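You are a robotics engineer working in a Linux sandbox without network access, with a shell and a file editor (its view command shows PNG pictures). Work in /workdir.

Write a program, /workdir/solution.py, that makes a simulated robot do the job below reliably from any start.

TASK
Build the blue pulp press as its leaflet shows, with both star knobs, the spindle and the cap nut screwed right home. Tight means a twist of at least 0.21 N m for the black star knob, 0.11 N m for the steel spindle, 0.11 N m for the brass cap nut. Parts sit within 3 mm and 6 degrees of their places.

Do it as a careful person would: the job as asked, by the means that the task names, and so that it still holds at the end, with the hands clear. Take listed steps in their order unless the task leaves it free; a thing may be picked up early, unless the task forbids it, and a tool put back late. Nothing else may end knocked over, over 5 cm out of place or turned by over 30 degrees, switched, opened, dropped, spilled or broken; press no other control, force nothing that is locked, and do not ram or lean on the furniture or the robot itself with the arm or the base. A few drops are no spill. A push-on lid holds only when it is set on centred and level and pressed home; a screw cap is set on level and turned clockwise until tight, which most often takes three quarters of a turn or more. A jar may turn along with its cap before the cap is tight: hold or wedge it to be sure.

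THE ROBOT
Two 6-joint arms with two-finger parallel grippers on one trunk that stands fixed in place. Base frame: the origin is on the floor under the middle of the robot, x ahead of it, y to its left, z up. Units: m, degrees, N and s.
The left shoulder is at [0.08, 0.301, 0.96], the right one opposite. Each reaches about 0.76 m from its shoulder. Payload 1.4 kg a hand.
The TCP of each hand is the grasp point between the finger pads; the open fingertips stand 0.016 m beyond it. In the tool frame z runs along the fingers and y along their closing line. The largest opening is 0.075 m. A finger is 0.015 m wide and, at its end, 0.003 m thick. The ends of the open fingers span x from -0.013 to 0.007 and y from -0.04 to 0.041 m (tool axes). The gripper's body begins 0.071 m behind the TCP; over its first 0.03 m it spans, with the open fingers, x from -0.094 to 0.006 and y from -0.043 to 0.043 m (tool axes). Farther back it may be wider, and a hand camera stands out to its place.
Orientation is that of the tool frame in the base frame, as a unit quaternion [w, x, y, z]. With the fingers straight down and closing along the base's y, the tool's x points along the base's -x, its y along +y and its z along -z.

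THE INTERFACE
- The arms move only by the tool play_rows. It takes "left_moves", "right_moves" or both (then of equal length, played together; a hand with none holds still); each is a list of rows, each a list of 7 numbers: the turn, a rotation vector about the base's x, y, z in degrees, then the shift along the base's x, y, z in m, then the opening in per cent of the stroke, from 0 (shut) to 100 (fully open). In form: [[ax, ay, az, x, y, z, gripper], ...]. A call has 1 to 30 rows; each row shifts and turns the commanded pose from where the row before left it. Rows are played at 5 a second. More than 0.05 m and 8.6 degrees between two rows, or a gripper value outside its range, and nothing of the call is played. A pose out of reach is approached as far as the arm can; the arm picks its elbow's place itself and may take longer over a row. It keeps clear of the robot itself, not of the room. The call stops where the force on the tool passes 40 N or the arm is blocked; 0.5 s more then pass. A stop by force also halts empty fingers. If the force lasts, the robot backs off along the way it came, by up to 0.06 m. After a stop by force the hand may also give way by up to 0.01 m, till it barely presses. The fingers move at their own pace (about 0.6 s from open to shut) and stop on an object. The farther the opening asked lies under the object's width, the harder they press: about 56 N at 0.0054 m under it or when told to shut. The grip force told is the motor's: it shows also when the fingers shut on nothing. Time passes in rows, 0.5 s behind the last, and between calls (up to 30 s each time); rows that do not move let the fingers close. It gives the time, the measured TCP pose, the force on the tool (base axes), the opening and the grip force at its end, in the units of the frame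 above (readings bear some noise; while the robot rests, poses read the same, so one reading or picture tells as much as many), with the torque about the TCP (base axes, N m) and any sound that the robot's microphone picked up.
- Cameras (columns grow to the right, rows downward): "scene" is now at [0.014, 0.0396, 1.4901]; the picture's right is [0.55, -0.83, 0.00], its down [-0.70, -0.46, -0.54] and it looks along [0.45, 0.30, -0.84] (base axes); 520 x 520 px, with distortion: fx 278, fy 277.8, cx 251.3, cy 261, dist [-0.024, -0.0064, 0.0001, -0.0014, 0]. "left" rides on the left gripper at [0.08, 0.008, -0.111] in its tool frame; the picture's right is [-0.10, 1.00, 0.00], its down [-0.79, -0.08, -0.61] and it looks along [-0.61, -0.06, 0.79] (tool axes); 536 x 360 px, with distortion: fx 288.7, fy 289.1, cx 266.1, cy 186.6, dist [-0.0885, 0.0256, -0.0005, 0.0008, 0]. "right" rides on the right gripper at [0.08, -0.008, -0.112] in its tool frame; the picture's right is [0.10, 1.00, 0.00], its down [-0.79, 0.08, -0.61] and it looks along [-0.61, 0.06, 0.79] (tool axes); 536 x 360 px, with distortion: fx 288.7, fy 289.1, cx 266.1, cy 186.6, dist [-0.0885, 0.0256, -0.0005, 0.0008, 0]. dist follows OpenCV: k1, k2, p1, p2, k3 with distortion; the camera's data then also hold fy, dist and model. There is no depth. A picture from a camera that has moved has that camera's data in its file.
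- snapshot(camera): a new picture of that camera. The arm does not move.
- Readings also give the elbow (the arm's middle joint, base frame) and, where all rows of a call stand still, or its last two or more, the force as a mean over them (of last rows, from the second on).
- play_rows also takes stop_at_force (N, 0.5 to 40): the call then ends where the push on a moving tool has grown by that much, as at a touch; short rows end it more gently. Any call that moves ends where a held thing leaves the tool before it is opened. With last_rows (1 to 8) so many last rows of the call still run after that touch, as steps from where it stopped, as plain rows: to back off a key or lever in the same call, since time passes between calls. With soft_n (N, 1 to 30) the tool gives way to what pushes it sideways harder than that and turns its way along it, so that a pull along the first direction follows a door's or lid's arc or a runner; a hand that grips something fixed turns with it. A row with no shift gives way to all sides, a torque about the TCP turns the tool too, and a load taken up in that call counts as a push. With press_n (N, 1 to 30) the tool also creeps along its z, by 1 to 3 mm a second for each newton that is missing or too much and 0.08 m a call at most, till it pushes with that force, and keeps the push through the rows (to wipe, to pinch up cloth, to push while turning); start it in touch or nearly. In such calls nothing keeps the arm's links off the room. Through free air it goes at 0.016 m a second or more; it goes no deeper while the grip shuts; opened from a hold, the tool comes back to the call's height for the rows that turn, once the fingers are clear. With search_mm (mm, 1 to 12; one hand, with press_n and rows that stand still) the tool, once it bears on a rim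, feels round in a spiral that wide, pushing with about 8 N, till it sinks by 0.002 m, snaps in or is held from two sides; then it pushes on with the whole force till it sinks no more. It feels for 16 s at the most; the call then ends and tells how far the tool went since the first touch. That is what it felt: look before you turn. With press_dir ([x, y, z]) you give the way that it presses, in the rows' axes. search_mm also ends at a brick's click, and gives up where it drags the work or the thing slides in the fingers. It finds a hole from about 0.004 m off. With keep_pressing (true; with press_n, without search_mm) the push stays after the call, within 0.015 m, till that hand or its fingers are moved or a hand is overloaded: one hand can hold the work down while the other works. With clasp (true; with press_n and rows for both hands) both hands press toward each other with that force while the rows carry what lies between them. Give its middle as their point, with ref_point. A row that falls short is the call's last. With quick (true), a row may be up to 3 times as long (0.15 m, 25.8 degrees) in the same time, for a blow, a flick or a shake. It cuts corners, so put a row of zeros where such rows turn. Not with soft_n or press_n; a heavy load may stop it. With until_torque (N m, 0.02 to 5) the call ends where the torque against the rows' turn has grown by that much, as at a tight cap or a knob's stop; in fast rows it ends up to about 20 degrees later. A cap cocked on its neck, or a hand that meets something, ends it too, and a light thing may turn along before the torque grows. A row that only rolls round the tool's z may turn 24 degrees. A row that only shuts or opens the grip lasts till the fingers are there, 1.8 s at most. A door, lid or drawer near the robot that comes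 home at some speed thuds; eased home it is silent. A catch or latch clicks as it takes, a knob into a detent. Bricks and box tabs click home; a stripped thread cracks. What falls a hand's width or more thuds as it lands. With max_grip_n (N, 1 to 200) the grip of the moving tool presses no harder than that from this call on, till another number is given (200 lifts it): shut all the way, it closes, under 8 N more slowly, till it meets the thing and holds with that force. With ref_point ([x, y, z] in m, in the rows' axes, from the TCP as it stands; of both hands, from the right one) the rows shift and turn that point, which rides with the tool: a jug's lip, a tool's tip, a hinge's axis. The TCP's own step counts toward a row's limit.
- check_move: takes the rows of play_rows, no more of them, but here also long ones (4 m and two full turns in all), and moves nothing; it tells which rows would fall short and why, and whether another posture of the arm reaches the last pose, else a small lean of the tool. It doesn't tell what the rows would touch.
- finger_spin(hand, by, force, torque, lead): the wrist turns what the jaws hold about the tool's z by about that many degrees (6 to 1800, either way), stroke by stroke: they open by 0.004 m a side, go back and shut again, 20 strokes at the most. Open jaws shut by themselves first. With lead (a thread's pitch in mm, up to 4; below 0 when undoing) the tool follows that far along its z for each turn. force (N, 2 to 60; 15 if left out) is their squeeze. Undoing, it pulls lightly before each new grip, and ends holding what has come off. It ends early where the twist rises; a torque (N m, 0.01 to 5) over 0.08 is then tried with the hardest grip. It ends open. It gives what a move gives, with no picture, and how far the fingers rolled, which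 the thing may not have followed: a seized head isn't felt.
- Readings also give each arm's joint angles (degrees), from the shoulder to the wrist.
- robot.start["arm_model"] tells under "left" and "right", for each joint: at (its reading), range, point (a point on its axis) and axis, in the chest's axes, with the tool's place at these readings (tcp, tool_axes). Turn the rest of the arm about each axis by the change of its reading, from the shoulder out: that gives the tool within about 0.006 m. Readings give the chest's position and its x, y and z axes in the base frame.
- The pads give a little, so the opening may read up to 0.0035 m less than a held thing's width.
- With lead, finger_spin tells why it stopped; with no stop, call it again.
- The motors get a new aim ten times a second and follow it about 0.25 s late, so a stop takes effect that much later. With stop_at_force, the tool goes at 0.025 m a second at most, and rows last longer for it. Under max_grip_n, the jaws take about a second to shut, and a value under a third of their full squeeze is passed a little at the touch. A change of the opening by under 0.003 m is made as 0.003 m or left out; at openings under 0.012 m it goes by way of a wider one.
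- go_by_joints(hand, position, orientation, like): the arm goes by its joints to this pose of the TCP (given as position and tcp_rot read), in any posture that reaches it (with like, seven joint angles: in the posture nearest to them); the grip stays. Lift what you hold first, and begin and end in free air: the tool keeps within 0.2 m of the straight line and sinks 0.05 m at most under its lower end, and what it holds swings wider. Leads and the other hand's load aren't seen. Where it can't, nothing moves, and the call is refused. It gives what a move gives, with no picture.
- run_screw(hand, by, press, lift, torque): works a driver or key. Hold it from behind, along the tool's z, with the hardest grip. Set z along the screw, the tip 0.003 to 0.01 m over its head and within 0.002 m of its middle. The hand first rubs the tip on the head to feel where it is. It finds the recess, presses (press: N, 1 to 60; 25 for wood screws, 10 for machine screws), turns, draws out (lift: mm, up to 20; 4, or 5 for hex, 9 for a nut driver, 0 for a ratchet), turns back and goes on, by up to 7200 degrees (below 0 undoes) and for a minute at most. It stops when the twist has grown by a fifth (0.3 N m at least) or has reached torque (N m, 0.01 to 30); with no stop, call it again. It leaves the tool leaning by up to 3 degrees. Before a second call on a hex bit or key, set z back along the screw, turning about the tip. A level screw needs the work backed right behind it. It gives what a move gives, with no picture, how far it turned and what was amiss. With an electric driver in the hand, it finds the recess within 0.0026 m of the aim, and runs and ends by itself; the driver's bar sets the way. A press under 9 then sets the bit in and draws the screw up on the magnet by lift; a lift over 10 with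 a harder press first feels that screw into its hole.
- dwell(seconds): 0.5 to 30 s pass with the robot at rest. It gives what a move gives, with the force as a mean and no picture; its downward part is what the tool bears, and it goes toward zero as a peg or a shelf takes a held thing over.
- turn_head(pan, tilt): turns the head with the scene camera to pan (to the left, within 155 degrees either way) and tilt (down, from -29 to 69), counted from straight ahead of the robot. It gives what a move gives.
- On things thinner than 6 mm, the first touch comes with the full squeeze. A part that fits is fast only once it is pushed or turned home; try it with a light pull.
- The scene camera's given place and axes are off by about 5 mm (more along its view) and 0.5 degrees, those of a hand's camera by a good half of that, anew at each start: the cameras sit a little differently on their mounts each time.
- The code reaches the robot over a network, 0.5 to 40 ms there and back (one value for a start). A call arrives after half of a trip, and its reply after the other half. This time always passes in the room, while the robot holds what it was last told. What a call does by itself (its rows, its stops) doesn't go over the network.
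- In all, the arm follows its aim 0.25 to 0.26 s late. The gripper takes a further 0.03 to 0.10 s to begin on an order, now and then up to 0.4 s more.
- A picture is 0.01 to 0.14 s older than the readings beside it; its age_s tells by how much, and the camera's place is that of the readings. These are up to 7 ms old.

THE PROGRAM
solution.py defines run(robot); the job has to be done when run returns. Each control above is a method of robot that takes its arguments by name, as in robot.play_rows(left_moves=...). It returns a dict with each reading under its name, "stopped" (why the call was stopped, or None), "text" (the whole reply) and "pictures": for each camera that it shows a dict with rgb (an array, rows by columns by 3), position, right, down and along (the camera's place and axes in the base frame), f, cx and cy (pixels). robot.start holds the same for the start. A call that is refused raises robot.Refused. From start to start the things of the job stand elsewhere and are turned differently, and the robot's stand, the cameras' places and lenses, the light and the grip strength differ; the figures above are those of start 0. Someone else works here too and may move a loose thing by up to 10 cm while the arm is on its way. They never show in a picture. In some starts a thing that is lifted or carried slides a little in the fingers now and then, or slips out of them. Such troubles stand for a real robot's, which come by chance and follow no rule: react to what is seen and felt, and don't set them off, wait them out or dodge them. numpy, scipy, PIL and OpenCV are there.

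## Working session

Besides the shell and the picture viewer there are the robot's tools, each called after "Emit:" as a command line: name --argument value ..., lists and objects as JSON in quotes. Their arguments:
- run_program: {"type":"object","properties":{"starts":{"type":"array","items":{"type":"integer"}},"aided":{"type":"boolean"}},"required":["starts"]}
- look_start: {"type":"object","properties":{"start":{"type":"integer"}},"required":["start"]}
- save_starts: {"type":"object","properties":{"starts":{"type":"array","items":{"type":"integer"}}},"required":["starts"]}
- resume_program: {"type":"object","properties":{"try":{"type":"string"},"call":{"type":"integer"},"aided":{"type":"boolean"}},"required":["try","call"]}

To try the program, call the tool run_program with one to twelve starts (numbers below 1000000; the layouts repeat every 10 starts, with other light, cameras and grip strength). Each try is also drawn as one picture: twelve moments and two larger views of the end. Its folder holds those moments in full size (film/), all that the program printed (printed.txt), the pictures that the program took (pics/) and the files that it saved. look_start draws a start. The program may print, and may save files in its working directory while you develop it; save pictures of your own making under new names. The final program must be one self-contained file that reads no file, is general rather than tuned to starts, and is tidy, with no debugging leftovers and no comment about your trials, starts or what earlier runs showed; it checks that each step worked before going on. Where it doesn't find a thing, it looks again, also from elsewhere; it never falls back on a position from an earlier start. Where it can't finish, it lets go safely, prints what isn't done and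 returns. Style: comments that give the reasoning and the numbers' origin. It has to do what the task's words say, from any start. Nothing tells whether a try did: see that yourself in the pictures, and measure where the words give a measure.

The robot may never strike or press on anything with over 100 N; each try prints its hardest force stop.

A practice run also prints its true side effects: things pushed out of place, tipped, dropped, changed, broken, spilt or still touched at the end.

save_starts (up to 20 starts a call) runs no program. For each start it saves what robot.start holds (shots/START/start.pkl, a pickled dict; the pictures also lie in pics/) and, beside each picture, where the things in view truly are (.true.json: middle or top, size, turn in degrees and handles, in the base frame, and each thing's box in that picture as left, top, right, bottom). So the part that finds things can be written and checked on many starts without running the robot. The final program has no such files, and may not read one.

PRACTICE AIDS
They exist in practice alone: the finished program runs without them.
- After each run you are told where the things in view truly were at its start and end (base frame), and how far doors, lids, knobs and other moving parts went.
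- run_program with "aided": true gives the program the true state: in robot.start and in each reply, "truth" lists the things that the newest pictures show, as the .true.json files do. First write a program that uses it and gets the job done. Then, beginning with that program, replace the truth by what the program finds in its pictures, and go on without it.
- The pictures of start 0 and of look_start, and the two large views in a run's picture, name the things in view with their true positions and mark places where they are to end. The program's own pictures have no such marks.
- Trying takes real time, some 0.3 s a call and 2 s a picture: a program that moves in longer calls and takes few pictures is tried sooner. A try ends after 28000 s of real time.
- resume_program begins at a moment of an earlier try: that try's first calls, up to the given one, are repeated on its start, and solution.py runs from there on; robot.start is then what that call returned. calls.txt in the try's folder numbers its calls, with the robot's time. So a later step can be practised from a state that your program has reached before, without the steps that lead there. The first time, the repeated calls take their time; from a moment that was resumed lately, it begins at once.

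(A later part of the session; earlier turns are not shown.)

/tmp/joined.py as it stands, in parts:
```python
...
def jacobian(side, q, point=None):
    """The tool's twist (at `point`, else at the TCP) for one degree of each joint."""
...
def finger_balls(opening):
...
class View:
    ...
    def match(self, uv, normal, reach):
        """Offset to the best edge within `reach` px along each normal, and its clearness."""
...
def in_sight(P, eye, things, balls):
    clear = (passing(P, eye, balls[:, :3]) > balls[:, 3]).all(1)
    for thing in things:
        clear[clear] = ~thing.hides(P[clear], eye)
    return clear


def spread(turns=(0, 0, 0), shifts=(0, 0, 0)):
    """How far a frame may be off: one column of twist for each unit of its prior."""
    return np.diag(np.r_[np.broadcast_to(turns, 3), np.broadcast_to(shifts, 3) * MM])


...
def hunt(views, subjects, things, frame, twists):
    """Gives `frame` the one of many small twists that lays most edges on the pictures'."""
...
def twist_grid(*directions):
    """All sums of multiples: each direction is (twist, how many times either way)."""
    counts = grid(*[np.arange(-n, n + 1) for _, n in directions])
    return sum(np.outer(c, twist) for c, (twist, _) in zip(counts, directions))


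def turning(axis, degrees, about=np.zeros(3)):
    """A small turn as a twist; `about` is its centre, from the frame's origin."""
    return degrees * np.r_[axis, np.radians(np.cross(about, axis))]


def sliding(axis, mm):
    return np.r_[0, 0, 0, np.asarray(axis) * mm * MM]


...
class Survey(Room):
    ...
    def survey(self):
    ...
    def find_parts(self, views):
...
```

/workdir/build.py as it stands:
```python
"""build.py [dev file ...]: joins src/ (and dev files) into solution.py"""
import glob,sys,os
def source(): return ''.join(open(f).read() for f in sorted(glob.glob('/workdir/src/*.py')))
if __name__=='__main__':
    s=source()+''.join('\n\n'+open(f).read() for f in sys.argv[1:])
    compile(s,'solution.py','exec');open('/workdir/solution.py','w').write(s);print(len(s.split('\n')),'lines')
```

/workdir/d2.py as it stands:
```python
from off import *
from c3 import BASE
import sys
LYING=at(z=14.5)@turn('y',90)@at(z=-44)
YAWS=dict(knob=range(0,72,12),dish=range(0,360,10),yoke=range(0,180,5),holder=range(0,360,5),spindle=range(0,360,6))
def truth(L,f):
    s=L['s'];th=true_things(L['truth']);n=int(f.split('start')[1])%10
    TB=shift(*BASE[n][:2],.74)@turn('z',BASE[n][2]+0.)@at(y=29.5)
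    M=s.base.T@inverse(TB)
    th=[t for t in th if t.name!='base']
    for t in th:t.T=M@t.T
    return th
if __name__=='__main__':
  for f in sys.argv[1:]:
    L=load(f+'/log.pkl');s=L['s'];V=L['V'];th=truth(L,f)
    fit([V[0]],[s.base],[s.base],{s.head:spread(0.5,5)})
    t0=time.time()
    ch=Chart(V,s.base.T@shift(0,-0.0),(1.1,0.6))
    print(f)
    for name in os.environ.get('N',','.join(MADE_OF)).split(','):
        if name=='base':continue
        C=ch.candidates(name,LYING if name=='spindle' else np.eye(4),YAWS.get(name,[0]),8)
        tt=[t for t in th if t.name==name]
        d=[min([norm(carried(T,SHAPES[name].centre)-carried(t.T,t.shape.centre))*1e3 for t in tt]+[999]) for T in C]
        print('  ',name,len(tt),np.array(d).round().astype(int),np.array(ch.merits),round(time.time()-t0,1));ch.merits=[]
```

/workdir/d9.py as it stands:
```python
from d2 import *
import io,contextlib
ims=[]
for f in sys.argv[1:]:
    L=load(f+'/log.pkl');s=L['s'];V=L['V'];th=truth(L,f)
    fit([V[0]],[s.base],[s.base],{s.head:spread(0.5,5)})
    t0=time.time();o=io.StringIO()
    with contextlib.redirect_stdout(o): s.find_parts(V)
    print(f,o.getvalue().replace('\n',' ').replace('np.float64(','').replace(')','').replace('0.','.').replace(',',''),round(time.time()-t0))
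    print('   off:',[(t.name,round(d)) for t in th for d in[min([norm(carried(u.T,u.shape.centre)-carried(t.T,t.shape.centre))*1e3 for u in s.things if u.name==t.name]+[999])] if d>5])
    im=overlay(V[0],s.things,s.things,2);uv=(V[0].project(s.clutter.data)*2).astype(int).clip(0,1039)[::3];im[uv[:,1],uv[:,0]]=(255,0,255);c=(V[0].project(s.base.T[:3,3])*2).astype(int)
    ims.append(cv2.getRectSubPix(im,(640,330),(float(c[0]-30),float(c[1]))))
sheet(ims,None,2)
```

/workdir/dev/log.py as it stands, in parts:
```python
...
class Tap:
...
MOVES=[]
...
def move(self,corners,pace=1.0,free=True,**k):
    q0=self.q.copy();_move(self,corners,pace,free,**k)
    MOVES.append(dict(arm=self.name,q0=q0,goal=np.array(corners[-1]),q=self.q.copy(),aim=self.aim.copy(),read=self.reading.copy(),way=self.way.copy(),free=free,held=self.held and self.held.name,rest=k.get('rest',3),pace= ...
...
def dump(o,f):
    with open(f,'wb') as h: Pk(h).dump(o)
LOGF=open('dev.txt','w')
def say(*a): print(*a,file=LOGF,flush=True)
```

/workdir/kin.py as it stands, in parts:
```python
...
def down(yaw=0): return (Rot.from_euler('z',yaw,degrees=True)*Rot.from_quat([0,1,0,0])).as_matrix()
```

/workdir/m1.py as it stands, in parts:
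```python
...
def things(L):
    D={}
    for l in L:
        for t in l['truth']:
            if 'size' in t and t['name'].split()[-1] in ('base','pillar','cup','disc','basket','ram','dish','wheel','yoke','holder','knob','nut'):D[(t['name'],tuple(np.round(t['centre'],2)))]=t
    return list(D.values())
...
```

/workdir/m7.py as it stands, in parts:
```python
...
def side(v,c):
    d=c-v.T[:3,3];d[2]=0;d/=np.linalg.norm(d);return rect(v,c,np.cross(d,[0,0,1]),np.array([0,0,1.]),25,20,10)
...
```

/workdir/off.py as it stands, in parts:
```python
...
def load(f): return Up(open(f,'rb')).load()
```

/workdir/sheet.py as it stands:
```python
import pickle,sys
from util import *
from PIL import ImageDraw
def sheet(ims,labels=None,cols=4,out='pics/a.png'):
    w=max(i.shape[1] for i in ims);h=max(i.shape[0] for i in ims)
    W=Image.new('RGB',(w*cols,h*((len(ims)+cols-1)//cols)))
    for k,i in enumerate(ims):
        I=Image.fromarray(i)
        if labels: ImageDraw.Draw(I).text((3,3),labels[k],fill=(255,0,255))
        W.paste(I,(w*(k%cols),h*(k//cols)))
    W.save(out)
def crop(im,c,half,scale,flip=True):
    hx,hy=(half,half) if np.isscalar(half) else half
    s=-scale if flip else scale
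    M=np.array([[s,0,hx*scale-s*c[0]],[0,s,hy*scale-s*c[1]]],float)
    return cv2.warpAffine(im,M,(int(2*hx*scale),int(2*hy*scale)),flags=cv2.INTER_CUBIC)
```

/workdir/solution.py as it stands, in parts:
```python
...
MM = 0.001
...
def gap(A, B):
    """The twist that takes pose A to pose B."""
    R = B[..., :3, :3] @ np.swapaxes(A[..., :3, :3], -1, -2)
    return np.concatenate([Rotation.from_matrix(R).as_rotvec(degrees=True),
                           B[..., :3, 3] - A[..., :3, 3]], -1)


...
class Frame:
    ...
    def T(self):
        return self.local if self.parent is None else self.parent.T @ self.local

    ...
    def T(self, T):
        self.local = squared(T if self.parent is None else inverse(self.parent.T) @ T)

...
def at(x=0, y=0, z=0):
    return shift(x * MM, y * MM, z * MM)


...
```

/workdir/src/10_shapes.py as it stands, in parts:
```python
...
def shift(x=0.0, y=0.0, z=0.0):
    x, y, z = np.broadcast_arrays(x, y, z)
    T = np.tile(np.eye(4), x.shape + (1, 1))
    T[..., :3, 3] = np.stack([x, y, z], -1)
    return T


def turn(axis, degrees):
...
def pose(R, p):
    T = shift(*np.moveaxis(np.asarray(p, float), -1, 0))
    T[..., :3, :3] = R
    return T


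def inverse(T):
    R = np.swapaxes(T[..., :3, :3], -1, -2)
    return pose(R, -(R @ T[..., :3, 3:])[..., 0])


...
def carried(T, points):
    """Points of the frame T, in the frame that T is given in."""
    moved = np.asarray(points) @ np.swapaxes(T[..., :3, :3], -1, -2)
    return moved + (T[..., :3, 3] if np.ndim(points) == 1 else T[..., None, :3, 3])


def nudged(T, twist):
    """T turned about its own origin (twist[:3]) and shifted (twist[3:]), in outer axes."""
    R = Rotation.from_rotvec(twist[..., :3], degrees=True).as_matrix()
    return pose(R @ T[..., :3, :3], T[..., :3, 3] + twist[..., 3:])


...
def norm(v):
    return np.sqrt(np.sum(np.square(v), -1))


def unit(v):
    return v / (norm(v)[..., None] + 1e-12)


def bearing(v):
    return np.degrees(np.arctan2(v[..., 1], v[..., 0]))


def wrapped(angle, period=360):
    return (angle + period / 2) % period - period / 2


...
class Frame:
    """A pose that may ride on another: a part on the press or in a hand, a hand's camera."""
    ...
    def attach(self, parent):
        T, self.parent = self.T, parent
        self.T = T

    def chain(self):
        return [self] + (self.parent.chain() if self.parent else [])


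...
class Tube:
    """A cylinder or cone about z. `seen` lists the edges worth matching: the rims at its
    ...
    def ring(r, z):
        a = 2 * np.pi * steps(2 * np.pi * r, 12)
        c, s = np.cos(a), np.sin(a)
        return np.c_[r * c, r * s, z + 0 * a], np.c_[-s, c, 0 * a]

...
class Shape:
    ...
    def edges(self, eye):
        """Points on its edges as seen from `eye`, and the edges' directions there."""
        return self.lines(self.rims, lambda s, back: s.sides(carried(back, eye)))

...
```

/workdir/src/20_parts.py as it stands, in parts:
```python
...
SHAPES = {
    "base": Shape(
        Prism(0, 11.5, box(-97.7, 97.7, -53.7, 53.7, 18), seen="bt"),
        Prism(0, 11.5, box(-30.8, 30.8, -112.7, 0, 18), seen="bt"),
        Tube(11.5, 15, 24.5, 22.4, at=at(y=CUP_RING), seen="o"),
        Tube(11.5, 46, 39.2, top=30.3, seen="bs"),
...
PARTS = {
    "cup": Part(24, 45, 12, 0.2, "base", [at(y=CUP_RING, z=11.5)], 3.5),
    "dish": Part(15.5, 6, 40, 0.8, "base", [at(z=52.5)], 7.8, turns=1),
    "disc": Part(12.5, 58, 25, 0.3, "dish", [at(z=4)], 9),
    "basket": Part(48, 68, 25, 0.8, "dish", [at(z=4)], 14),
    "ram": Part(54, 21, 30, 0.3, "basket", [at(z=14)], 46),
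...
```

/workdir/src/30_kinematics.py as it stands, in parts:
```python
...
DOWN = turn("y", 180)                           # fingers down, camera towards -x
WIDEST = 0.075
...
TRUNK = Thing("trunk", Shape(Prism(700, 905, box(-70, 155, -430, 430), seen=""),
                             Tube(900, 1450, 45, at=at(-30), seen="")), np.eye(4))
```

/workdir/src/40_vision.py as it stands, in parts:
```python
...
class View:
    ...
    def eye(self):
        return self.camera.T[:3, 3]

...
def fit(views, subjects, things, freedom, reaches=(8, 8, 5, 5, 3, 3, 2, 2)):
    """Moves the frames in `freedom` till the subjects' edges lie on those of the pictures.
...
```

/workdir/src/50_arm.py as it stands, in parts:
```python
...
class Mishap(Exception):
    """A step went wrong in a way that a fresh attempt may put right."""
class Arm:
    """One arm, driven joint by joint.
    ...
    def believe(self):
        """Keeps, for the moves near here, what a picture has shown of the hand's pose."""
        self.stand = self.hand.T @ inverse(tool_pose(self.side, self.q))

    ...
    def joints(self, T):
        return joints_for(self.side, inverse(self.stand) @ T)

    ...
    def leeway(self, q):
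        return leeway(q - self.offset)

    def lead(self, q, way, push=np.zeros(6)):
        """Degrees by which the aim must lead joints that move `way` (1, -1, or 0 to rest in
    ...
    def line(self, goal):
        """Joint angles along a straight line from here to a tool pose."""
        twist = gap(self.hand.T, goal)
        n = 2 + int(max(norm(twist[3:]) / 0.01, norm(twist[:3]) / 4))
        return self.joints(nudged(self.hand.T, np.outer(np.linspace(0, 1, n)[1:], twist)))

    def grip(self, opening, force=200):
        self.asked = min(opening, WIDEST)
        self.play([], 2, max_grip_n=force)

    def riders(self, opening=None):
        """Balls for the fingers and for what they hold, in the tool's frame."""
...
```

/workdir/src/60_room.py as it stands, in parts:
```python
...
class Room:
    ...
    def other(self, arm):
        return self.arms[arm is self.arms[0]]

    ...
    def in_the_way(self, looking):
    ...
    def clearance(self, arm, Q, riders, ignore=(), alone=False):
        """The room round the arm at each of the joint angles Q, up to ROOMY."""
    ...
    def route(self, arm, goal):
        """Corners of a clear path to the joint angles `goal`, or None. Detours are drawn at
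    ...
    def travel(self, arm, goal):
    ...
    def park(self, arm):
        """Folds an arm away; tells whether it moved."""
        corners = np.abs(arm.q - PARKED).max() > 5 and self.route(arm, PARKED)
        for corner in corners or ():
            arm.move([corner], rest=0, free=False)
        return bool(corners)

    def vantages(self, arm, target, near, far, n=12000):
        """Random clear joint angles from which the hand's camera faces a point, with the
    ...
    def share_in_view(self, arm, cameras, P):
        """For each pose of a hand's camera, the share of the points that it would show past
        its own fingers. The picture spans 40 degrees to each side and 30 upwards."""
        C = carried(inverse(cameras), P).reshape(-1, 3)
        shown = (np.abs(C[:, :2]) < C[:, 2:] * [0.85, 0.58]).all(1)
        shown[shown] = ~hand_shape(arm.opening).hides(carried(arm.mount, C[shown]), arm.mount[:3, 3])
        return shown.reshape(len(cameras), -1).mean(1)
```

View /workdir/pics/a.png

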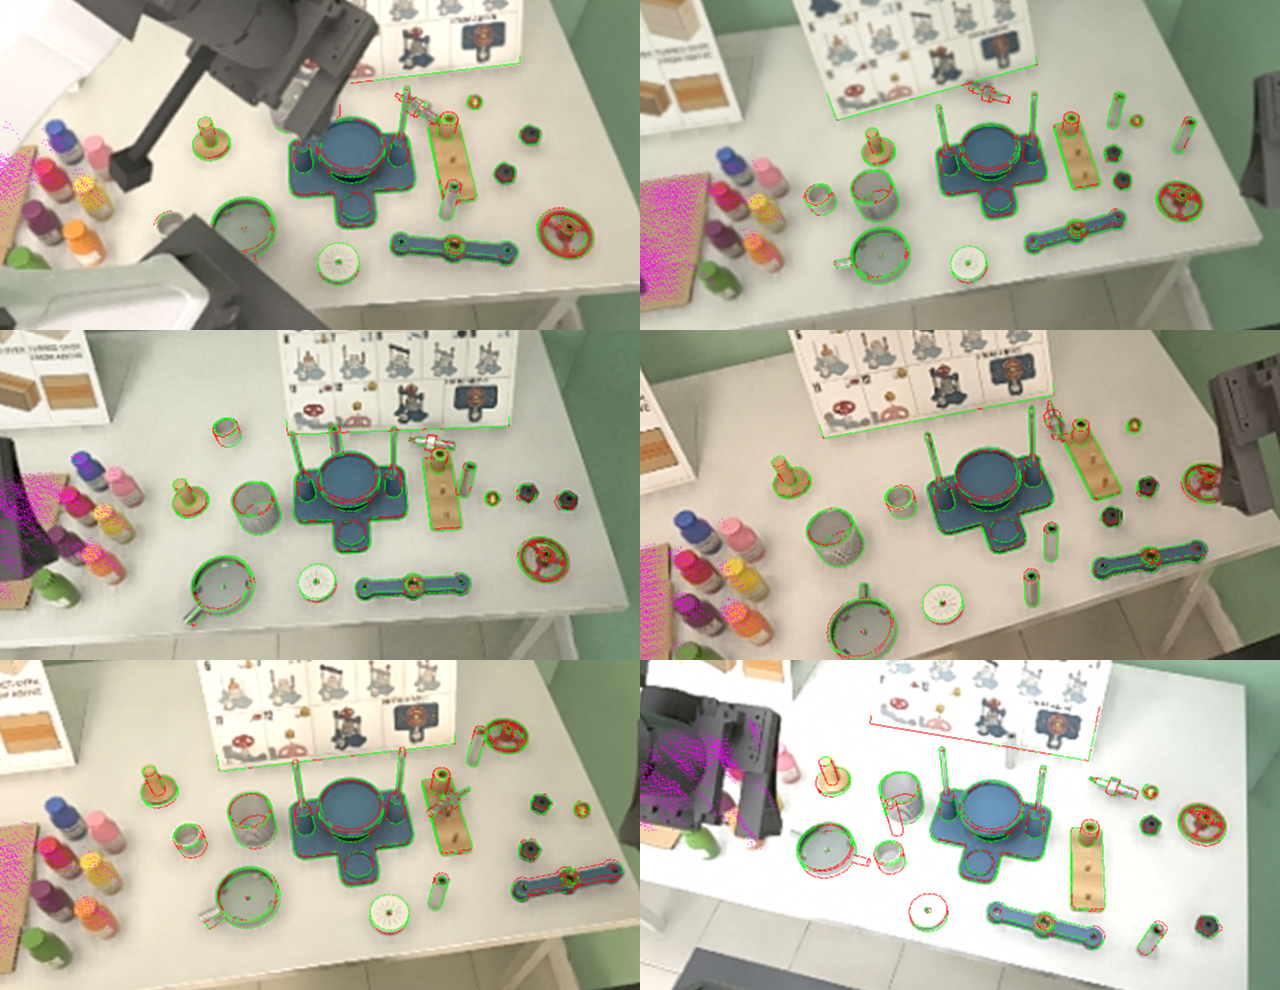

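```bash
cd /workdir
cat > src/80_handling.py <<'E'


# ------------------------------------------------------------------- taking and setting down
# The press stands too far off for fingers that point straight down. So the hand is tilted
# about its closing line: the pads stay upright, and a part stays as level as it was taken.

PINCH = 8 * MM                      # where the pads hold a part, beyond the TCP
TILTS = np.arange(5.0, 66, 5)
SPINS = np.arange(0.0, 360, 7.5)
FINE = np.array([1.2, 1.2, 1.5, 0.4 * MM, 0.4 * MM, 2.5 * MM])     # the fits leave about 1 mm
FAIR = np.array([2, 2, 3, 1.2 * MM, 1.2 * MM, 3 * MM])


def grasp(name, tilt, spin):
    """The tool's pose in a part's frame."""
    return at(z=PARTS[name].pinch) @ turn("z", spin) @ turn("y", -tilt) @ DOWN @ shift(z=-PINCH)


def gape(name):
    """The fingers' opening to take a part."""
    return min(PARTS[name].width * MM + 0.018, WIDEST)


def top(thing):
    return carried(thing.T, thing.shape.skin)[:, 2].max()


class Handling(Survey):

    def ease(self, arm, tools, opening, rises, ignore=()):
        """How comfortably an arm reaches tool poses, and those `rises` above them: 0 where
        it can't, and 1 with 15 degrees to each joint's limit and 8 mm round the hand."""
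        shape = tools.shape[:-2]
        Q = arm.joints(shift(z=np.array(rises))[:, None] @ tools.reshape(-1, 4, 4))
        ease = np.clip((arm.leeway(Q).min(0) - 2) / 13, 0, 1)
        for q in Q:
            if ease.any():
                room = self.clearance(arm, q[ease > 0], finger_balls(opening), ignore, alone=True)
                ease[ease > 0] = np.minimum(ease[ease > 0], np.clip((room - MM) / (7 * MM), 0, 1))
        return ease.reshape(shape)

    def ease_of_grasps(self, arm, thing, T, rise, seated=False):
        """A table over tilts and spins, for a part at the pose T."""
        part = PARTS[thing.name]
        tilt, spin = np.meshgrid(TILTS, SPINS, indexing="ij")
        opening = min(part.width * MM + 0.008, WIDEST) if seated else gape(thing.name)
        ease = self.ease(arm, T @ grasp(thing.name, tilt, spin), opening,
                         (0, rise / 2, rise), [thing])
        if thing.name == "yoke":
            ease *= np.abs(wrapped(spin, 180)) < 25     # the fingers must clear the bar
        if thing.name == "dish":
            ease *= tilt <= 50                          # and the dish's wall
        return ease

    def best_carry(self, thing, start, goal, rise, seated):
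        """The one grasp that serves best both at `start` and at `goal`:
        (merit, arm, tilt, spin at the start, spin at the goal)."""
        period = len(SPINS) // PARTS[thing.name].turns if PARTS[thing.name].turns else 1
        i, j = np.meshgrid(*[np.arange(len(SPINS))] * 2, indexing="ij")
        options = []
        for arm in self.arms:
            taking = self.ease_of_grasps(arm, thing, start, 0.05)
            if taking.any():
                setting = self.ease_of_grasps(arm, thing, goal, rise, seated)
                a, b = (neighbourly(e) for e in (taking, setting))
                merit = np.sqrt(a[:, :, None] * b[:, None]) * ((i - j) % period == 0)
                merit *= 1 - (TILTS[:, None, None] - 25) ** 2 / 4000
                t, a, b = np.unravel_index(merit.argmax(), merit.shape)
                options.append((merit.max(), arm, TILTS[t], SPINS[a], SPINS[b]))
        return max(options, key=lambda option: option[0], default=(0, None, 0, 0, 0))

    def near(self, point, radius=0.2):
        return [t for t in self.things if t.name not in ("leaflet", "spindle") and
                norm(carried(t.T, t.shape.centre) - point) < radius + t.shape.radius]

    def eye_on(self, arm, thing, reach):
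        """Finds, in a new picture, where a thing on the table is from the hand."""
        view = self.look(arm)
        x, y, z = np.eye(3)
        hunt([view], [thing], self.things, arm.hand,
             twist_grid(*[(sliding(axis, 1.5), reach) for axis in view.camera.T[:3, :2].T]))
        others = [t for t in self.near(thing.T[:3, 3]) if t is not thing]
        freedom = {arm.hand: spread(0.4, 3), thing: spread((0, 0, 5), (3, 3, 0))}
        freedom.update({t: spread((0, 0, 1), (2, 2, 0)) for t in others if t.parent is None
                        and t is not self.base})
        found = fit([view], [thing] + others, self.things, freedom, (6, 6, 4, 4, 3, 2, 2))[0]
        arm.believe()
        self.note("eye", view, thing, found[thing])
        return found[thing]

    def take(self, arm, thing, tilt, spin):
        part, point = PARTS[thing.name], np.array([0, 0, PINCH])
        tool = lambda rise: shift(z=rise) @ thing.T @ grasp(thing.name, tilt, spin)
        clear = top(thing) - carried(tool(0), point)[2] + 0.018     # fingertips over its top
        arm.asked = gape(thing.name)
        self.travel(arm, arm.joints(tool(clear + 0.03)))
        if self.eye_on(arm, thing, 6) < 0.3:
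            raise Mishap(f"the {thing.name} is not where it was")
        arm.move(arm.line(tool(clear)), 0.5)
        self.eye_on(arm, thing, 2)
        arm.trim(tool(clear), FAIR, point)
        arm.move(arm.line(tool(3 * MM)), 0.25)
        arm.trim(tool(0.5 * MM), np.r_[FAIR[:5], MM], point)
        arm.grip(0, part.squeeze)
        self.note("grip", gap(tool(0), arm.hand.T), arm.opening)
        if abs(arm.opening - (part.width - 1) * MM) > 4 * MM:
            arm.grip(gape(thing.name))
            arm.move(arm.line(shift(z=clear + 0.02) @ arm.hand.T), 0.5)
            raise Mishap(f"the fingers missed the {thing.name}")
        thing.attach(arm.hand)
        arm.held = thing
        # The pads have centred it and set it square to themselves.
        x, y, z = carried(thing.local, [0, 0, part.pinch * MM])
        axis = thing.local[:3, 2]
        square = np.degrees(np.cross(axis, unit(axis * [1, 0, 1])))
        thing.local = nudged(thing.local @ at(z=part.pinch), np.r_[square, 0, -y, 0]) @ at(z=-part.pinch)
        arm.move(arm.line(shift(z=0.05) @ arm.hand.T), 0.4)
        self.check_hold(arm)

    def slip(self, arm, mm, degrees):
        """The freedom of a part between the pads: it may slide along them and swing about
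        the closing line."""
        thing, (x, y, z) = arm.held, arm.hand.T[:3, :3].T
        pinch = carried(arm.hand.T, [0, 0, PINCH]) - thing.T[:3, 3]
        spun = {"knob": 10, "dish": 2, "yoke": 1}.get(thing.name, 0)
        return np.array([sliding(x, mm), sliding(z, mm), turning(y, degrees, pinch),
                         sliding(y, 1 if thing.name == "knob" else 0.4), turning(x, 0.3, pinch),
                         turning(z, 0.3, pinch), turning(thing.T[:3, 2], spun)]).T

    def check_hold(self, arm):
        thing, view = arm.held, self.look(arm)
        A = self.slip(arm, 1, 1.5).T
        hunt([view], [thing], [thing], thing, twist_grid(
            (A[0], 4), (A[1], 3), (A[2], 3), (A[6], 3 * (thing.name == "knob"))))
        found = fit([view], [thing], [thing], {thing: self.slip(arm, 1.5, 2)}, (6, 4, 4, 3, 2, 2))[0]
        self.note("hold", view, thing, found[thing])
        if found[thing] < 0.25:
            raise Mishap(f"the {thing.name} is not seen in the hand")

    def post_watcher(self, arm, point):
        """A hand's camera looks along its fingers and can't tell depth; so the other hand
        watches from the side. Tells whether it found a place for that."""
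        watcher, thing = self.other(arm), arm.held
        watcher.asked = WIDEST
        Q, cameras = self.vantages(watcher, point, 0.15, 0.36, 30000)
        eyes, own = cameras[:, :3, 3], carried(arm.hand.T, arm.mount[:3, 3]) - point
        skin = carried(thing.T, thing.shape.skin)
        P = np.r_[skin[::1 + len(skin) // 20], point + Tube.ring(0.02, 0)[0][::6]]
        hands, balls = self.in_the_way(watcher)
        known = [t for t in self.things if t is not thing] + [hands[1 + self.arms.index(arm)]]
        merit = self.share_in_view(watcher, cameras, P) ** 2 / norm(eyes - point)
        merit *= 0.1 + np.abs(np.sin(np.radians(bearing(eyes - point) - bearing(own))))
        best = np.argsort(-merit)[:60]
        merit = [merit[k] * in_sight(P, eyes[k], known, balls).mean() ** 2 for k in best]
        if len(best):
            self.travel(watcher, Q[best[np.argmax(merit)]])
        return len(best) > 0

    def sight_hold(self, arm, watched, reach):
        """Fits the hands and the held part against the press, in new pictures."""
        thing, arms = arm.held, [arm, self.other(arm)][:1 + watched]
        views = [self.look(a) for a in arms]
        press = [t for t in self.things if self.base in t.chain()]
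        for view in views if reach else ():
            hunt([view], press, self.things, view.camera.parent, twist_grid(
                *[(sliding(axis, 1.2), reach) for axis in view.camera.T[:3, :2].T]))
        freedom = {a.hand: spread(0.4, 3) if reach else spread(0.2, 1.5) for a in arms}
        freedom[thing] = self.slip(arm, 1.5, 2)
        freedom.update({t: spread((0, 0, 0.3), (0.3, 0.3, 0.3)) for t in press if t is not self.base})
        found, _, doubt = fit(views, press + [thing], self.things, freedom, (6, 6, 4, 4, 3, 3, 2, 2))
        for a in arms:
            a.believe()
        self.note("sight", views, press + [thing], (found[self.base], found[thing]))
        return found[self.base], found[thing]

    def tool_for(self, arm, T):
        """The tool pose that brings the held part to the pose T, or to the one of its like
        turned poses that needs least turning."""
        turns = PARTS[arm.held.name].turns
        spin = bearing((inverse(T) @ arm.held.T)[:3, 0])
        spin -= wrapped(spin, 360 / turns) if turns else 0
        return T @ turn("z", spin) @ inverse(arm.held.local)

    def height(self, thing, seat):
        return carried(inverse(seat), thing.T[:3, 3])[2]

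    def insert(self, arm, seat, tilt, spin):
        """Lines the held part up over its place and lowers it till its host guides it."""
        thing = arm.held
        part = PARTS[thing.name]
        entry, point = part.entry * MM, lambda: thing.local[:3, 3]
        planned = seat.T @ grasp(thing.name, tilt, spin)
        turned = bearing((inverse(seat.T) @ planned @ thing.local)[:3, 0])
        turned -= wrapped(turned, 360 / part.turns) if part.turns else 0
        tool = lambda rise: seat.T @ shift(z=rise) @ turn("z", turned) @ inverse(thing.local)
        self.travel(arm, arm.joints(tool(entry + 0.03)))
        arm.move(arm.line(tool(entry + 0.014)), 0.3)
        watched = self.post_watcher(arm, carried(seat.T, [0, 0, entry]))
        self.sight_hold(arm, watched, 6)
        for attempt in range(6):
            # The last millimetres are left to the shoulder alone, while friction holds the rest.
            def poised(rise):
                q = arm.joints(tool(entry))
                q[1] += rise / jacobian(arm.side, q, tool(entry)[:3, 3])[5, 1]
                return q

            for look in range(3):
                goal = arm.pose(poised(5 * MM))
                if norm(gap(arm.hand.T, goal)[3:]) > 4 * MM:
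                    arm.move([arm.joints(goal)], 0.15)
                left = arm.trim(goal, FINE, point())
                self.sight_hold(arm, watched, 0)
                miss = gap(thing.T, arm.pose(poised(5 * MM)) @ thing.local)
                self.note("miss", miss, left)
                if np.abs(miss / FINE).max() < 1.4:
                    break
            q = arm.q.copy()
            q[1] = poised(-min(entry + 2 * MM, 8 * MM))[1]
            arm.move([q], 0.04, free=False)
            depth = entry - self.height(thing, seat.T)
            self.note("depth", depth, gap(thing.T, seat.T))
            if depth > min(entry - 1.2 * MM, 3.5 * MM):
                return tool
            arm.move([poised(6 * MM)], 0.15, free=False)
        raise Mishap(f"the {thing.name} won't go in")

    def release(self, arm, parent, rise):
        thing = arm.held
        arm.grip(arm.opening + 0.009)
        arm.held = None
        thing.attach(parent)
        arm.play([arm.reading + arm.lead(arm.q, np.zeros(6))])
        arm.move(arm.line(shift(z=rise) @ arm.hand.T), 0.3)

    def fit_part(self, thing, seat):
        part = PARTS[thing.name]
        merit, arm, tilt, spin, spin_there = self.best_carry(
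            thing, thing.T, seat.T, part.entry * MM + 0.03, True)
        self.note("plan", thing.name, merit, arm and arm.name, tilt, spin, spin_there)
        if merit == 0:
            raise Mishap(f"no grasp serves the {thing.name}")
        self.park(self.other(arm))
        self.take(arm, thing, tilt, spin)
        tool = self.insert(arm, seat, tilt, spin_there)
        return arm, tool

    def note(self, *what):
        pass


def neighbourly(ease):
    """Prefers the middle of a range of good spins."""
    return np.where(ease > 0, 0.6 * ease + 0.4 * np.mean(
        [np.roll(ease, k, 1) for k in range(-4, 5)], 0), 0)
E
cat >> dev/log.py <<'E'
import os
os.makedirs('my',exist_ok=True)
def overlay(v,subjects,things,sc=2,gamma=0.8):
    im=cv2.resize((255*(v.rgb/255.)**gamma).astype(np.uint8),None,fx=sc,fy=sc,interpolation=cv2.INTER_CUBIC)
    for t in subjects:
        P,uv,n,sh=v.edges(t,things)
        if not len(P):continue
        d,w=v.match(uv,n,2)
        for p,ok in zip(uv,(abs(d)<1)&(w>0.1)):
            x,y=((p+.5)*sc-.5).round().astype(int);im[y:y+2,x:x+2]=(0,255,0) if ok else (255,0,0)
    return im
NOTE=[0]
def fmt(x):
    if isinstance(x,np.ndarray) and x.shape==(6,): return str((x*[1,1,1,1e3,1e3,1e3]).round(1))
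    if isinstance(x,(float,np.floating)): return '%.4f'%x if abs(x)<.1 else '%.2f'%x
    if isinstance(x,(tuple,list)): return ' '.join(map(fmt,x))
    return str(x)
def note(s,kind,*a):
    if a and (isinstance(a[0],View) or isinstance(a[0],list) and isinstance(a[0][0],View)):
        V=a[0] if isinstance(a[0],list) else [a[0]];S=a[1] if isinstance(a[1],list) else [a[1]];NOTE[0]+=1
        for i,v in enumerate(V): cv2.imwrite('my/%03d_%d.jpg'%(NOTE[0],i),overlay(v,S,s.things)[:,:,::-1])
        dump(dict(kind=kind,views=V,subjects=S,things=s.things,truth=s.robot.now,arms=s.arms),'my/%03d.pkl'%NOTE[0])
        a=('#%d'%NOTE[0],)+a[2:]
        if S[-1].parent in [x.hand for x in s.arms]: a+=('inhand',(carried(S[-1].local,[0,0,PARTS[S[-1].name].pinch*MM])*1e3).round(1),np.degrees(np.arctan2(-S[-1].local[0,2],-S[-1].local[2,2])).round(1))
    say('[%d]'%(len(s.robot.calls)+s.robot.base),kind,fmt(a))
Handling.note=note
Tap.base=0
_trim=Arm.trim
def trim(s,goal,slack,point=np.zeros(3),**k):
    o=[];p=s.play
    def play(*a,**k):
        p(*a,**k);o.append((gap(s.hand.T@shift(*point),goal@shift(*point))[3:]*1e3).round(1).tolist())
    o.append((gap(s.hand.T@shift(*point),goal@shift(*point))[3:]*1e3).round(1).tolist())
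    s.play=play
    try: r=_trim(s,goal,slack,point,**k)
    finally: del s.play
    say('   trim',str(o[:-1]).replace(' ','').replace('],[',' '),'rot',gap(s.hand.T,goal)[:3].round(1));return r
Arm.trim=trim
def checkpoint(s,tag):
    n=len(s.robot.calls)+s.robot.base;dump(s,'my/at%d.pkl'%n);say('== checkpoint',tag,n,'t',s.robot.last['t'])
class Up(pickle.Unpickler):
    def persistent_load(s,k): return SHAPES[k[1:]] if k[0]=='S' else TRUNK if k=='T' else s.R
def restore(R,f):
    u=Up(open(f,'rb'));u.R=R;R.base=int(f.split('/at')[1][:-4]);return u.load()
def truth_of(s,name):
    return [(t['centre'],t.get('yaw'),t.get('tilt')) for t in s.robot.now if t['name'].endswith(name)]
E
cat > dev/t_go.py <<'E'
def run(robot):
    R=Tap(robot);s=Handling(R)
    import io,contextlib
    with contextlib.redirect_stdout(LOGF): V=s.survey()
    dump(dict(s=s,V=V,truth=list(R.truth.values()),moves=MOVES),'log.pkl')
    checkpoint(s,'survey')
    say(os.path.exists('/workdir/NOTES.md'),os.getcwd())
    done={'base':s.base}
    try:
      for name in('cup','dish','disc','basket','ram','pillar','yoke'):
        part=PARTS[name]
        for loc in part.seats:
            thing=[t for t in s.things if t.name==name and t.parent is None][0];seat=Frame(loc,done[part.host])
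            arm,tool=s.fit_part(thing,seat)
            if s.height(thing,seat.T)>2*MM: arm.move(arm.line(tool(-1*MM)),0.2,free=False)
            s.note('seat',gap(thing.T,seat.T))
            spin=bearing((inverse(seat.T)@thing.T)[:3,0])
            s.release(arm,s.base,0.045 if name!='pillar' else .08)
            thing.T=seat.T@turn('z',spin);done[name]=thing
            v=s.look(arm);press=[t for t in s.things if s.base in t.chain()]
            f=fit([v],press,s.things,{arm.hand:spread(.3,2),thing:spread((0,0,2),(1,1,1))})[0]
            s.note('set',v,press,f[thing],gap(seat.T,thing.T),truth_of(s,name))
            checkpoint(s,name)
    except Exception: say(traceback.format_exc())
E
python3 build.py dev/log.py dev/t_go.py; cat > p1.py <<'E'
from d2 import *
for f in sys.argv[1:]:
    L=load(f+'/log.pkl');s=L['s'];V=L['V'];s.__class__=Handling
    for a in s.arms:a.usual_stand=a.stand
    import io,contextlib
    with contextlib.redirect_stdout(io.StringIO()): s.find_parts(V)
    done={'base':s.base};o=''
    for name,part in PARTS.items():
        for loc in part.seats:
            t0=time.time()
            thing=[t for t in s.things if t.name==name and t.parent is None][0];seat=done[part.host].T@loc
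            m=s.best_carry(thing,thing.T,seat,part.entry*MM+.03,True)
            o+=' %s %.2f %s %d,'%(name,m[0],m[1] and m[1].name[0],m[2])
            thing.attach(s.base);thing.T=seat;done[name]=thing
    print(f,o,round(time.time()-t0,1))
E
python3 p1.py runs/011_start1[02789]
```

```text
1811 lines
runs/011_start10  cup 0.94 l 30, dish 0.78 l 25, disc 0.53 l 10, basket 1.00 l 25, ram 1.00 l 25, pillar 1.00 l 25, pillar 1.00 l 25, yoke 0.91 l 25, knob 0.98 l 25, knob 0.97 l 30, spindle 0.05 l 65, wheel 1.00 l 25, nut 0.68 l 30, 0.1
runs/011_start12  cup 0.97 l 35, dish 0.65 l 40, disc 0.44 r 25, basket 0.83 r 45, ram 0.84 l 45, pillar 0.84 r 50, pillar 0.97 r 35, yoke 0.67 r 45, knob 0.75 r 45, knob 0.83 r 40, spindle 0.00 None 0, wheel 0.93 r 40, nut 0.63 r 40, 0.1
runs/011_start17  cup 0.91 l 35, dish 0.85 l 20, disc 0.47 l 15, basket 0.97 l 25, ram 0.99 l 30, pillar 0.85 l 45, pillar 0.79 l 45, yoke 0.79 l 40, knob 0.76 r 50, knob 0.90 r 35, spindle 0.00 None 0, wheel 0.92 r 40, nut 0.63 r 40, 0.2
runs/011_start18  cup 0.84 l 35, dish 0.70 r 30, disc 0.47 r 20, basket 0.81 r 45, ram 0.68 l 55, pillar 0.92 r 40, pillar 0.98 r 30, yoke 0.70 r 35, knob 0.82 r 40, knob 0.86 r 35, spindle 0.00 None 0, wheel 0.97 r 35, nut 0.66 r 35, 0.1
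runs/011_start19  cup 0.96 l 25, dish 0.84 l 5, disc 0.52 l 10, basket 1.00 l 25, ram 1.00 l 25, pillar 1.00 l 25, pillar 0.99 l 25, yoke 0.91 l 25, knob 0.80 l 35, knob 0.44 l 50, spindle 0.00 None 0, wheel 0.00 None 0, nut 0.67 l 30, 0.1
```

Emit:
run_program --starts '[10,17]' --aided true

```text
start 10: the program ran to its end; ended at 144 s after 44 calls; force stops 0; side effects: none; picture: runs/014_start10/film.png
truly, at the start (base frame, m): steel juice dish middle [0.208, 0.415, 0.751], turned -49.0 degrees; white drain disc middle [0.268, 0.284, 0.747], turned -45.0 degrees; steel press basket middle [0.422, 0.522, 0.77], turned -129.0 degrees; wooden ram middle [0.294, 0.58, 0.77], turned 126.0 degrees; steel pillar middle [0.435, 0.216, 0.78], turned 61.0 degrees; steel pillar middle [0.475, 0.473, 0.78], turned -34.0 degrees; blue yoke middle [0.39, 0.174, 0.751], turned 125.0 degrees; red hand wheel middle [0.521, 0.064, 0.752], turned -29.0 degrees; black star knob middle [0.639, 0.194, 0.75], turned 64.0 degrees; black star knob middle [0.547, 0.185, 0.75], turned -79.0 degrees; steel spindle middle [0.571, 0.36, 0.755], turned 88.0 degrees; brass cap nut middle [0.647, 0.305, 0.75], turned 17.0 degrees; blue press base middle [0.389, 0.361, 0.828], turned -45.0 degrees; wooden parts holder middle [0.52, 0.265, 0.763], turned -45.0 degrees; yellow bottle middle [0.102, 0.611, 0.78], turned -44.0 degrees; pink bottle middle [0.153, 0.662, 0.78], turned -30.0 degrees
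truly, at the end (base frame, m): white drip cup middle [0.225, 0.545, 0.756], turned 152.0 degrees; steel juice dish middle [0.208, 0.415, 0.751], turned -49.0 degrees; white drain disc middle [0.268, 0.284, 0.747], turned -45.0 degrees; steel press basket middle [0.422, 0.522, 0.77], turned -129.0 degrees; wooden ram middle [0.294, 0.58, 0.77], turned 126.0 degrees; steel pillar middle [0.435, 0.216, 0.78], turned 61.0 degrees; steel pillar middle [0.475, 0.473, 0.78], turned -34.0 degrees; blue yoke middle [0.39, 0.174, 0.751], turned 125.0 degrees; red hand wheel middle [0.521, 0.064, 0.752], turned -29.0 degrees; black star knob middle [0.639, 0.194, 0.75], turned 64.0 degrees; black star knob middle [0.547, 0.185, 0.75], turned -79.0 degrees; steel spindle middle [0.571, 0.36, 0.755], turned 88.0 degrees; brass cap nut middle [0.647, 0.305, 0.75], turned 17.0 degrees; orange bottle middle [0.051, 0.56, 0.78], turned -58.0 degrees; yellow bottle middle [0.102, 0.611, 0.78], turned -44.0 degrees; pink bottle middle [0.153, 0.662, 0.78], turned -30.0 degrees

start 17: the program ran to its end; ended at 163 s after 55 calls; force stops 0; side effects: pp cup is still touched; picture: runs/014_start17/film.png
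truly, at the start (base frame, m): white drip cup middle [0.656, 0.257, 0.756], turned 130.0 degrees; steel juice dish middle [0.338, 0.242, 0.751], turned -132.0 degrees; white drain disc middle [0.345, 0.086, 0.747], turned -115.0 degrees; steel press basket middle [0.476, 0.185, 0.77], turned -167.0 degrees; wooden ram middle [0.512, 0.308, 0.77], turned 81.0 degrees; steel pillar middle [0.503, -0.17, 0.78], turned 39.0 degrees; steel pillar middle [0.597, 0.052, 0.78], turned -100.0 degrees; blue yoke middle [0.329, -0.063, 0.751], turned -91.0 degrees; red hand wheel middle [0.364, -0.28, 0.752], turned -97.0 degrees; black star knob middle [0.468, -0.343, 0.75], turned -132.0 degrees; black star knob middle [0.488, -0.278, 0.75], turned -18.0 degrees; steel spindle middle [0.608, -0.123, 0.755], turned -104.0 degrees; brass cap nut middle [0.485, -0.216, 0.75], turned 117.0 degrees; blue press base middle [0.481, 0.03, 0.828], turned -90.0 degrees; orange bottle middle [0.382, 0.41, 0.78], turned -103.0 degrees; yellow bottle middle [0.454, 0.41, 0.78], turned -89.0 degrees
truly, at the end (base frame, m): white drip cup middle [0.656, 0.256, 0.799], turned 130.0 degrees; steel juice dish middle [0.338, 0.242, 0.751], turned -132.0 degrees; white drain disc middle [0.345, 0.086, 0.747], turned -115.0 degrees; steel press basket middle [0.476, 0.185, 0.77], turned -167.0 degrees; wooden ram middle [0.512, 0.308, 0.77], turned 81.0 degrees; steel pillar middle [0.503, -0.17, 0.78], turned 39.0 degrees; steel pillar middle [0.597, 0.052, 0.78], turned -100.0 degrees; blue yoke middle [0.329, -0.063, 0.751], turned -91.0 degrees; red hand wheel middle [0.364, -0.28, 0.752], turned -97.0 degrees; black star knob middle [0.468, -0.343, 0.75], turned -132.0 degrees;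 black star knob middle [0.488, -0.278, 0.75], turned -18.0 degrees; steel spindle middle [0.608, -0.123, 0.755], turned -104.0 degrees; brass cap nut middle [0.485, -0.216, 0.75], turned 117.0 degrees; pink bottle middle [0.526, 0.41, 0.78], turned -75.0 degrees; yellow bottle middle [0.454, 0.41, 0.78], turned -89.0 degrees; blue press base middle [0.481, 0.03, 0.828], turned -90.0 degrees
```

```bash
cd /workdir; for n in 10 17; do tail -n +15 runs/014_start$n/dev.txt | cut -c1-230 | head -75; done
```

```text
== checkpoint survey 41 t 109.6
True /workdir/runs/014_start10
[41] plan cup 0.93 left 30.00 37.50 90.00
[44] eye #1 0.0750
Traceback (most recent call last):
  File "solution.py", line 1800, in run
    arm,tool=s.fit_part(thing,seat)
             ~~~~~~~~~~^^^^^^^^^^^^
  File "solution.py", line 1683, in fit_part
    self.take(arm, thing, tilt, spin)
    ~~~~~~~~~^^^^^^^^^^^^^^^^^^^^^^^^
  File "solution.py", line 1538, in take
    raise Mishap(f"the {thing.name} is not where it was")
<run_path>.Mishap: the cup is not where it was

== checkpoint survey 41 t 114.4
True /workdir/runs/014_start17
[41] plan cup 0.91 left 35.00 90.00 90.00
[43] eye #1 0.75
[45] eye #2 0.71
   trim [[2.5,0.8,3.2 1.7,0.6,2.3 0.9,0.3,1.3]] rot [-0.1 -0.3  0.3]
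   trim [[1.4,0.4,-1.7 0.6,0.3,-2.0 0.1,0.3,-0.4]] rot [-0.2 -0.3  0.3]
[53] grip [ 0.2  0.3 -0.3 -0.3 -0.3  0.4] 0.0450
[55] hold #3 0.52 inhand [-2.9  0.2 12.3] 33.80
Traceback (most recent call last):
  File "solution.py", line 1800, in run
    arm,tool=s.fit_part(thing,seat)
             ~~~~~~~~~~^^^^^^^^^^^^
  File "solution.py", line 1684, in fit_part
    tool = self.insert(arm, seat, tilt, spin_there)
  File "solution.py", line 1636, in insert
    self.travel(arm, arm.joints(tool(entry + 0.03)))
    ~~~~~~~~~~~^^^^^^^^^^^^^^^^^^^^^^^^^^^^^^^^^^^^^
  File "solution.py", line 1211, in travel
    raise Mishap(f"no clear way for the {arm.name} arm")
<run_path>.Mishap: no clear way for the left arm
```

```bash
cd /workdir; cat > v.py <<'E'
"""v.py rundir id[:i] ... [-c cols] [-z]: sheet of noted overlays, cropped round the subject"""
import sys
from off import *
a=sys.argv[1:];d=glob.glob('runs/'+a[0])[0];ims=[];lab=[];H=int(os.environ.get('H',90));sc=int(os.environ.get('S',2))
for k in a[1:]:
    n=int(k.split(':')[0]);N=load(d+'/my/%03d.pkl'%n);t=N['subjects'][-1]
    for i,v in enumerate(N['views']):
        if ':' in k and int(k.split(':')[1])!=i:continue
        ims.append(overlay(v,[] if os.environ.get('RAW') else N['subjects'],N['things'],sc,0.8,(carried(t.T,t.shape.centre),H) if H else None));lab.append('%d:%d %s'%(n,i,N['kind']))
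sheet(ims,lab,int(os.environ.get('C',min(len(ims),4))))
E
H=80 S=3 python3 v.py 014_start17 1 2 3
```

```text
(no output)
```

View /workdir/pics/a.png

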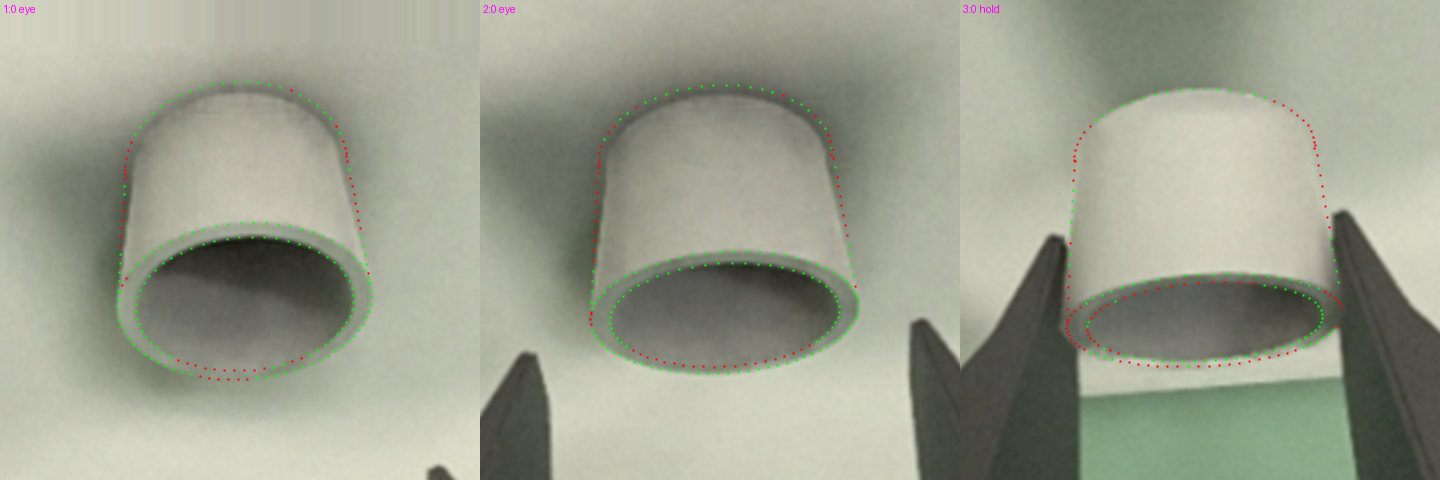

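```bash
cd /workdir; cat > p2.py <<'E'
from off import *
s=load('runs/014_start17/my/at41.pkl');N=load('runs/014_start17/my/003.pkl');s.arms=N['arms'];s.things=N['things'];s.base=s.things[0];arm=s.arms[0];t=arm.held
seat=s.base.T@PARTS['cup'].seats[0];T=seat@shift(z=.0335)@turn('z',90.)@grasp('cup',35.,0.)
q=arm.joints(T);print(q,arm.q,s.clearance(arm,np.array([arm.q,q]),arm.riders()))
print(s.clearance(arm,np.linspace(arm.q,q,20),arm.riders())*1e3)
print(s.route(arm,q))
turned=bearing((inverse(seat)@seat@grasp('cup',35.,90.)@t.local)[:3,0]);print(turned)
T=seat@shift(z=.0335)@turn('z',turned)@inverse(t.local);q=arm.joints(T);print(q,s.clearance(arm,np.array([arm.q,q]),arm.riders()));t0=time.time();print([s.route(arm,q) is None for i in range(5)],time.time()-t0)
E
python3 p2.py
```

```text
[ 40.64  34.66 104.15  14.11 111.61  35.67] [ 4.03 62.84 53.6  30.2  92.43  3.23] [0.03 0.  ]
[ 25.    25.    25.    25.    25.    25.    25.    20.08   9.21  -4.14  -9.17 -13.9   -6.73 -12.92  -9.8   -1.78  -2.38  -2.02  -2.59   3.66]
None
0.29591133647098933
[ 40.77  34.25 103.79  15.95 110.98  36.17] [0.03 0.01]
[True, True, True, True, True] 25.60205864906311
```

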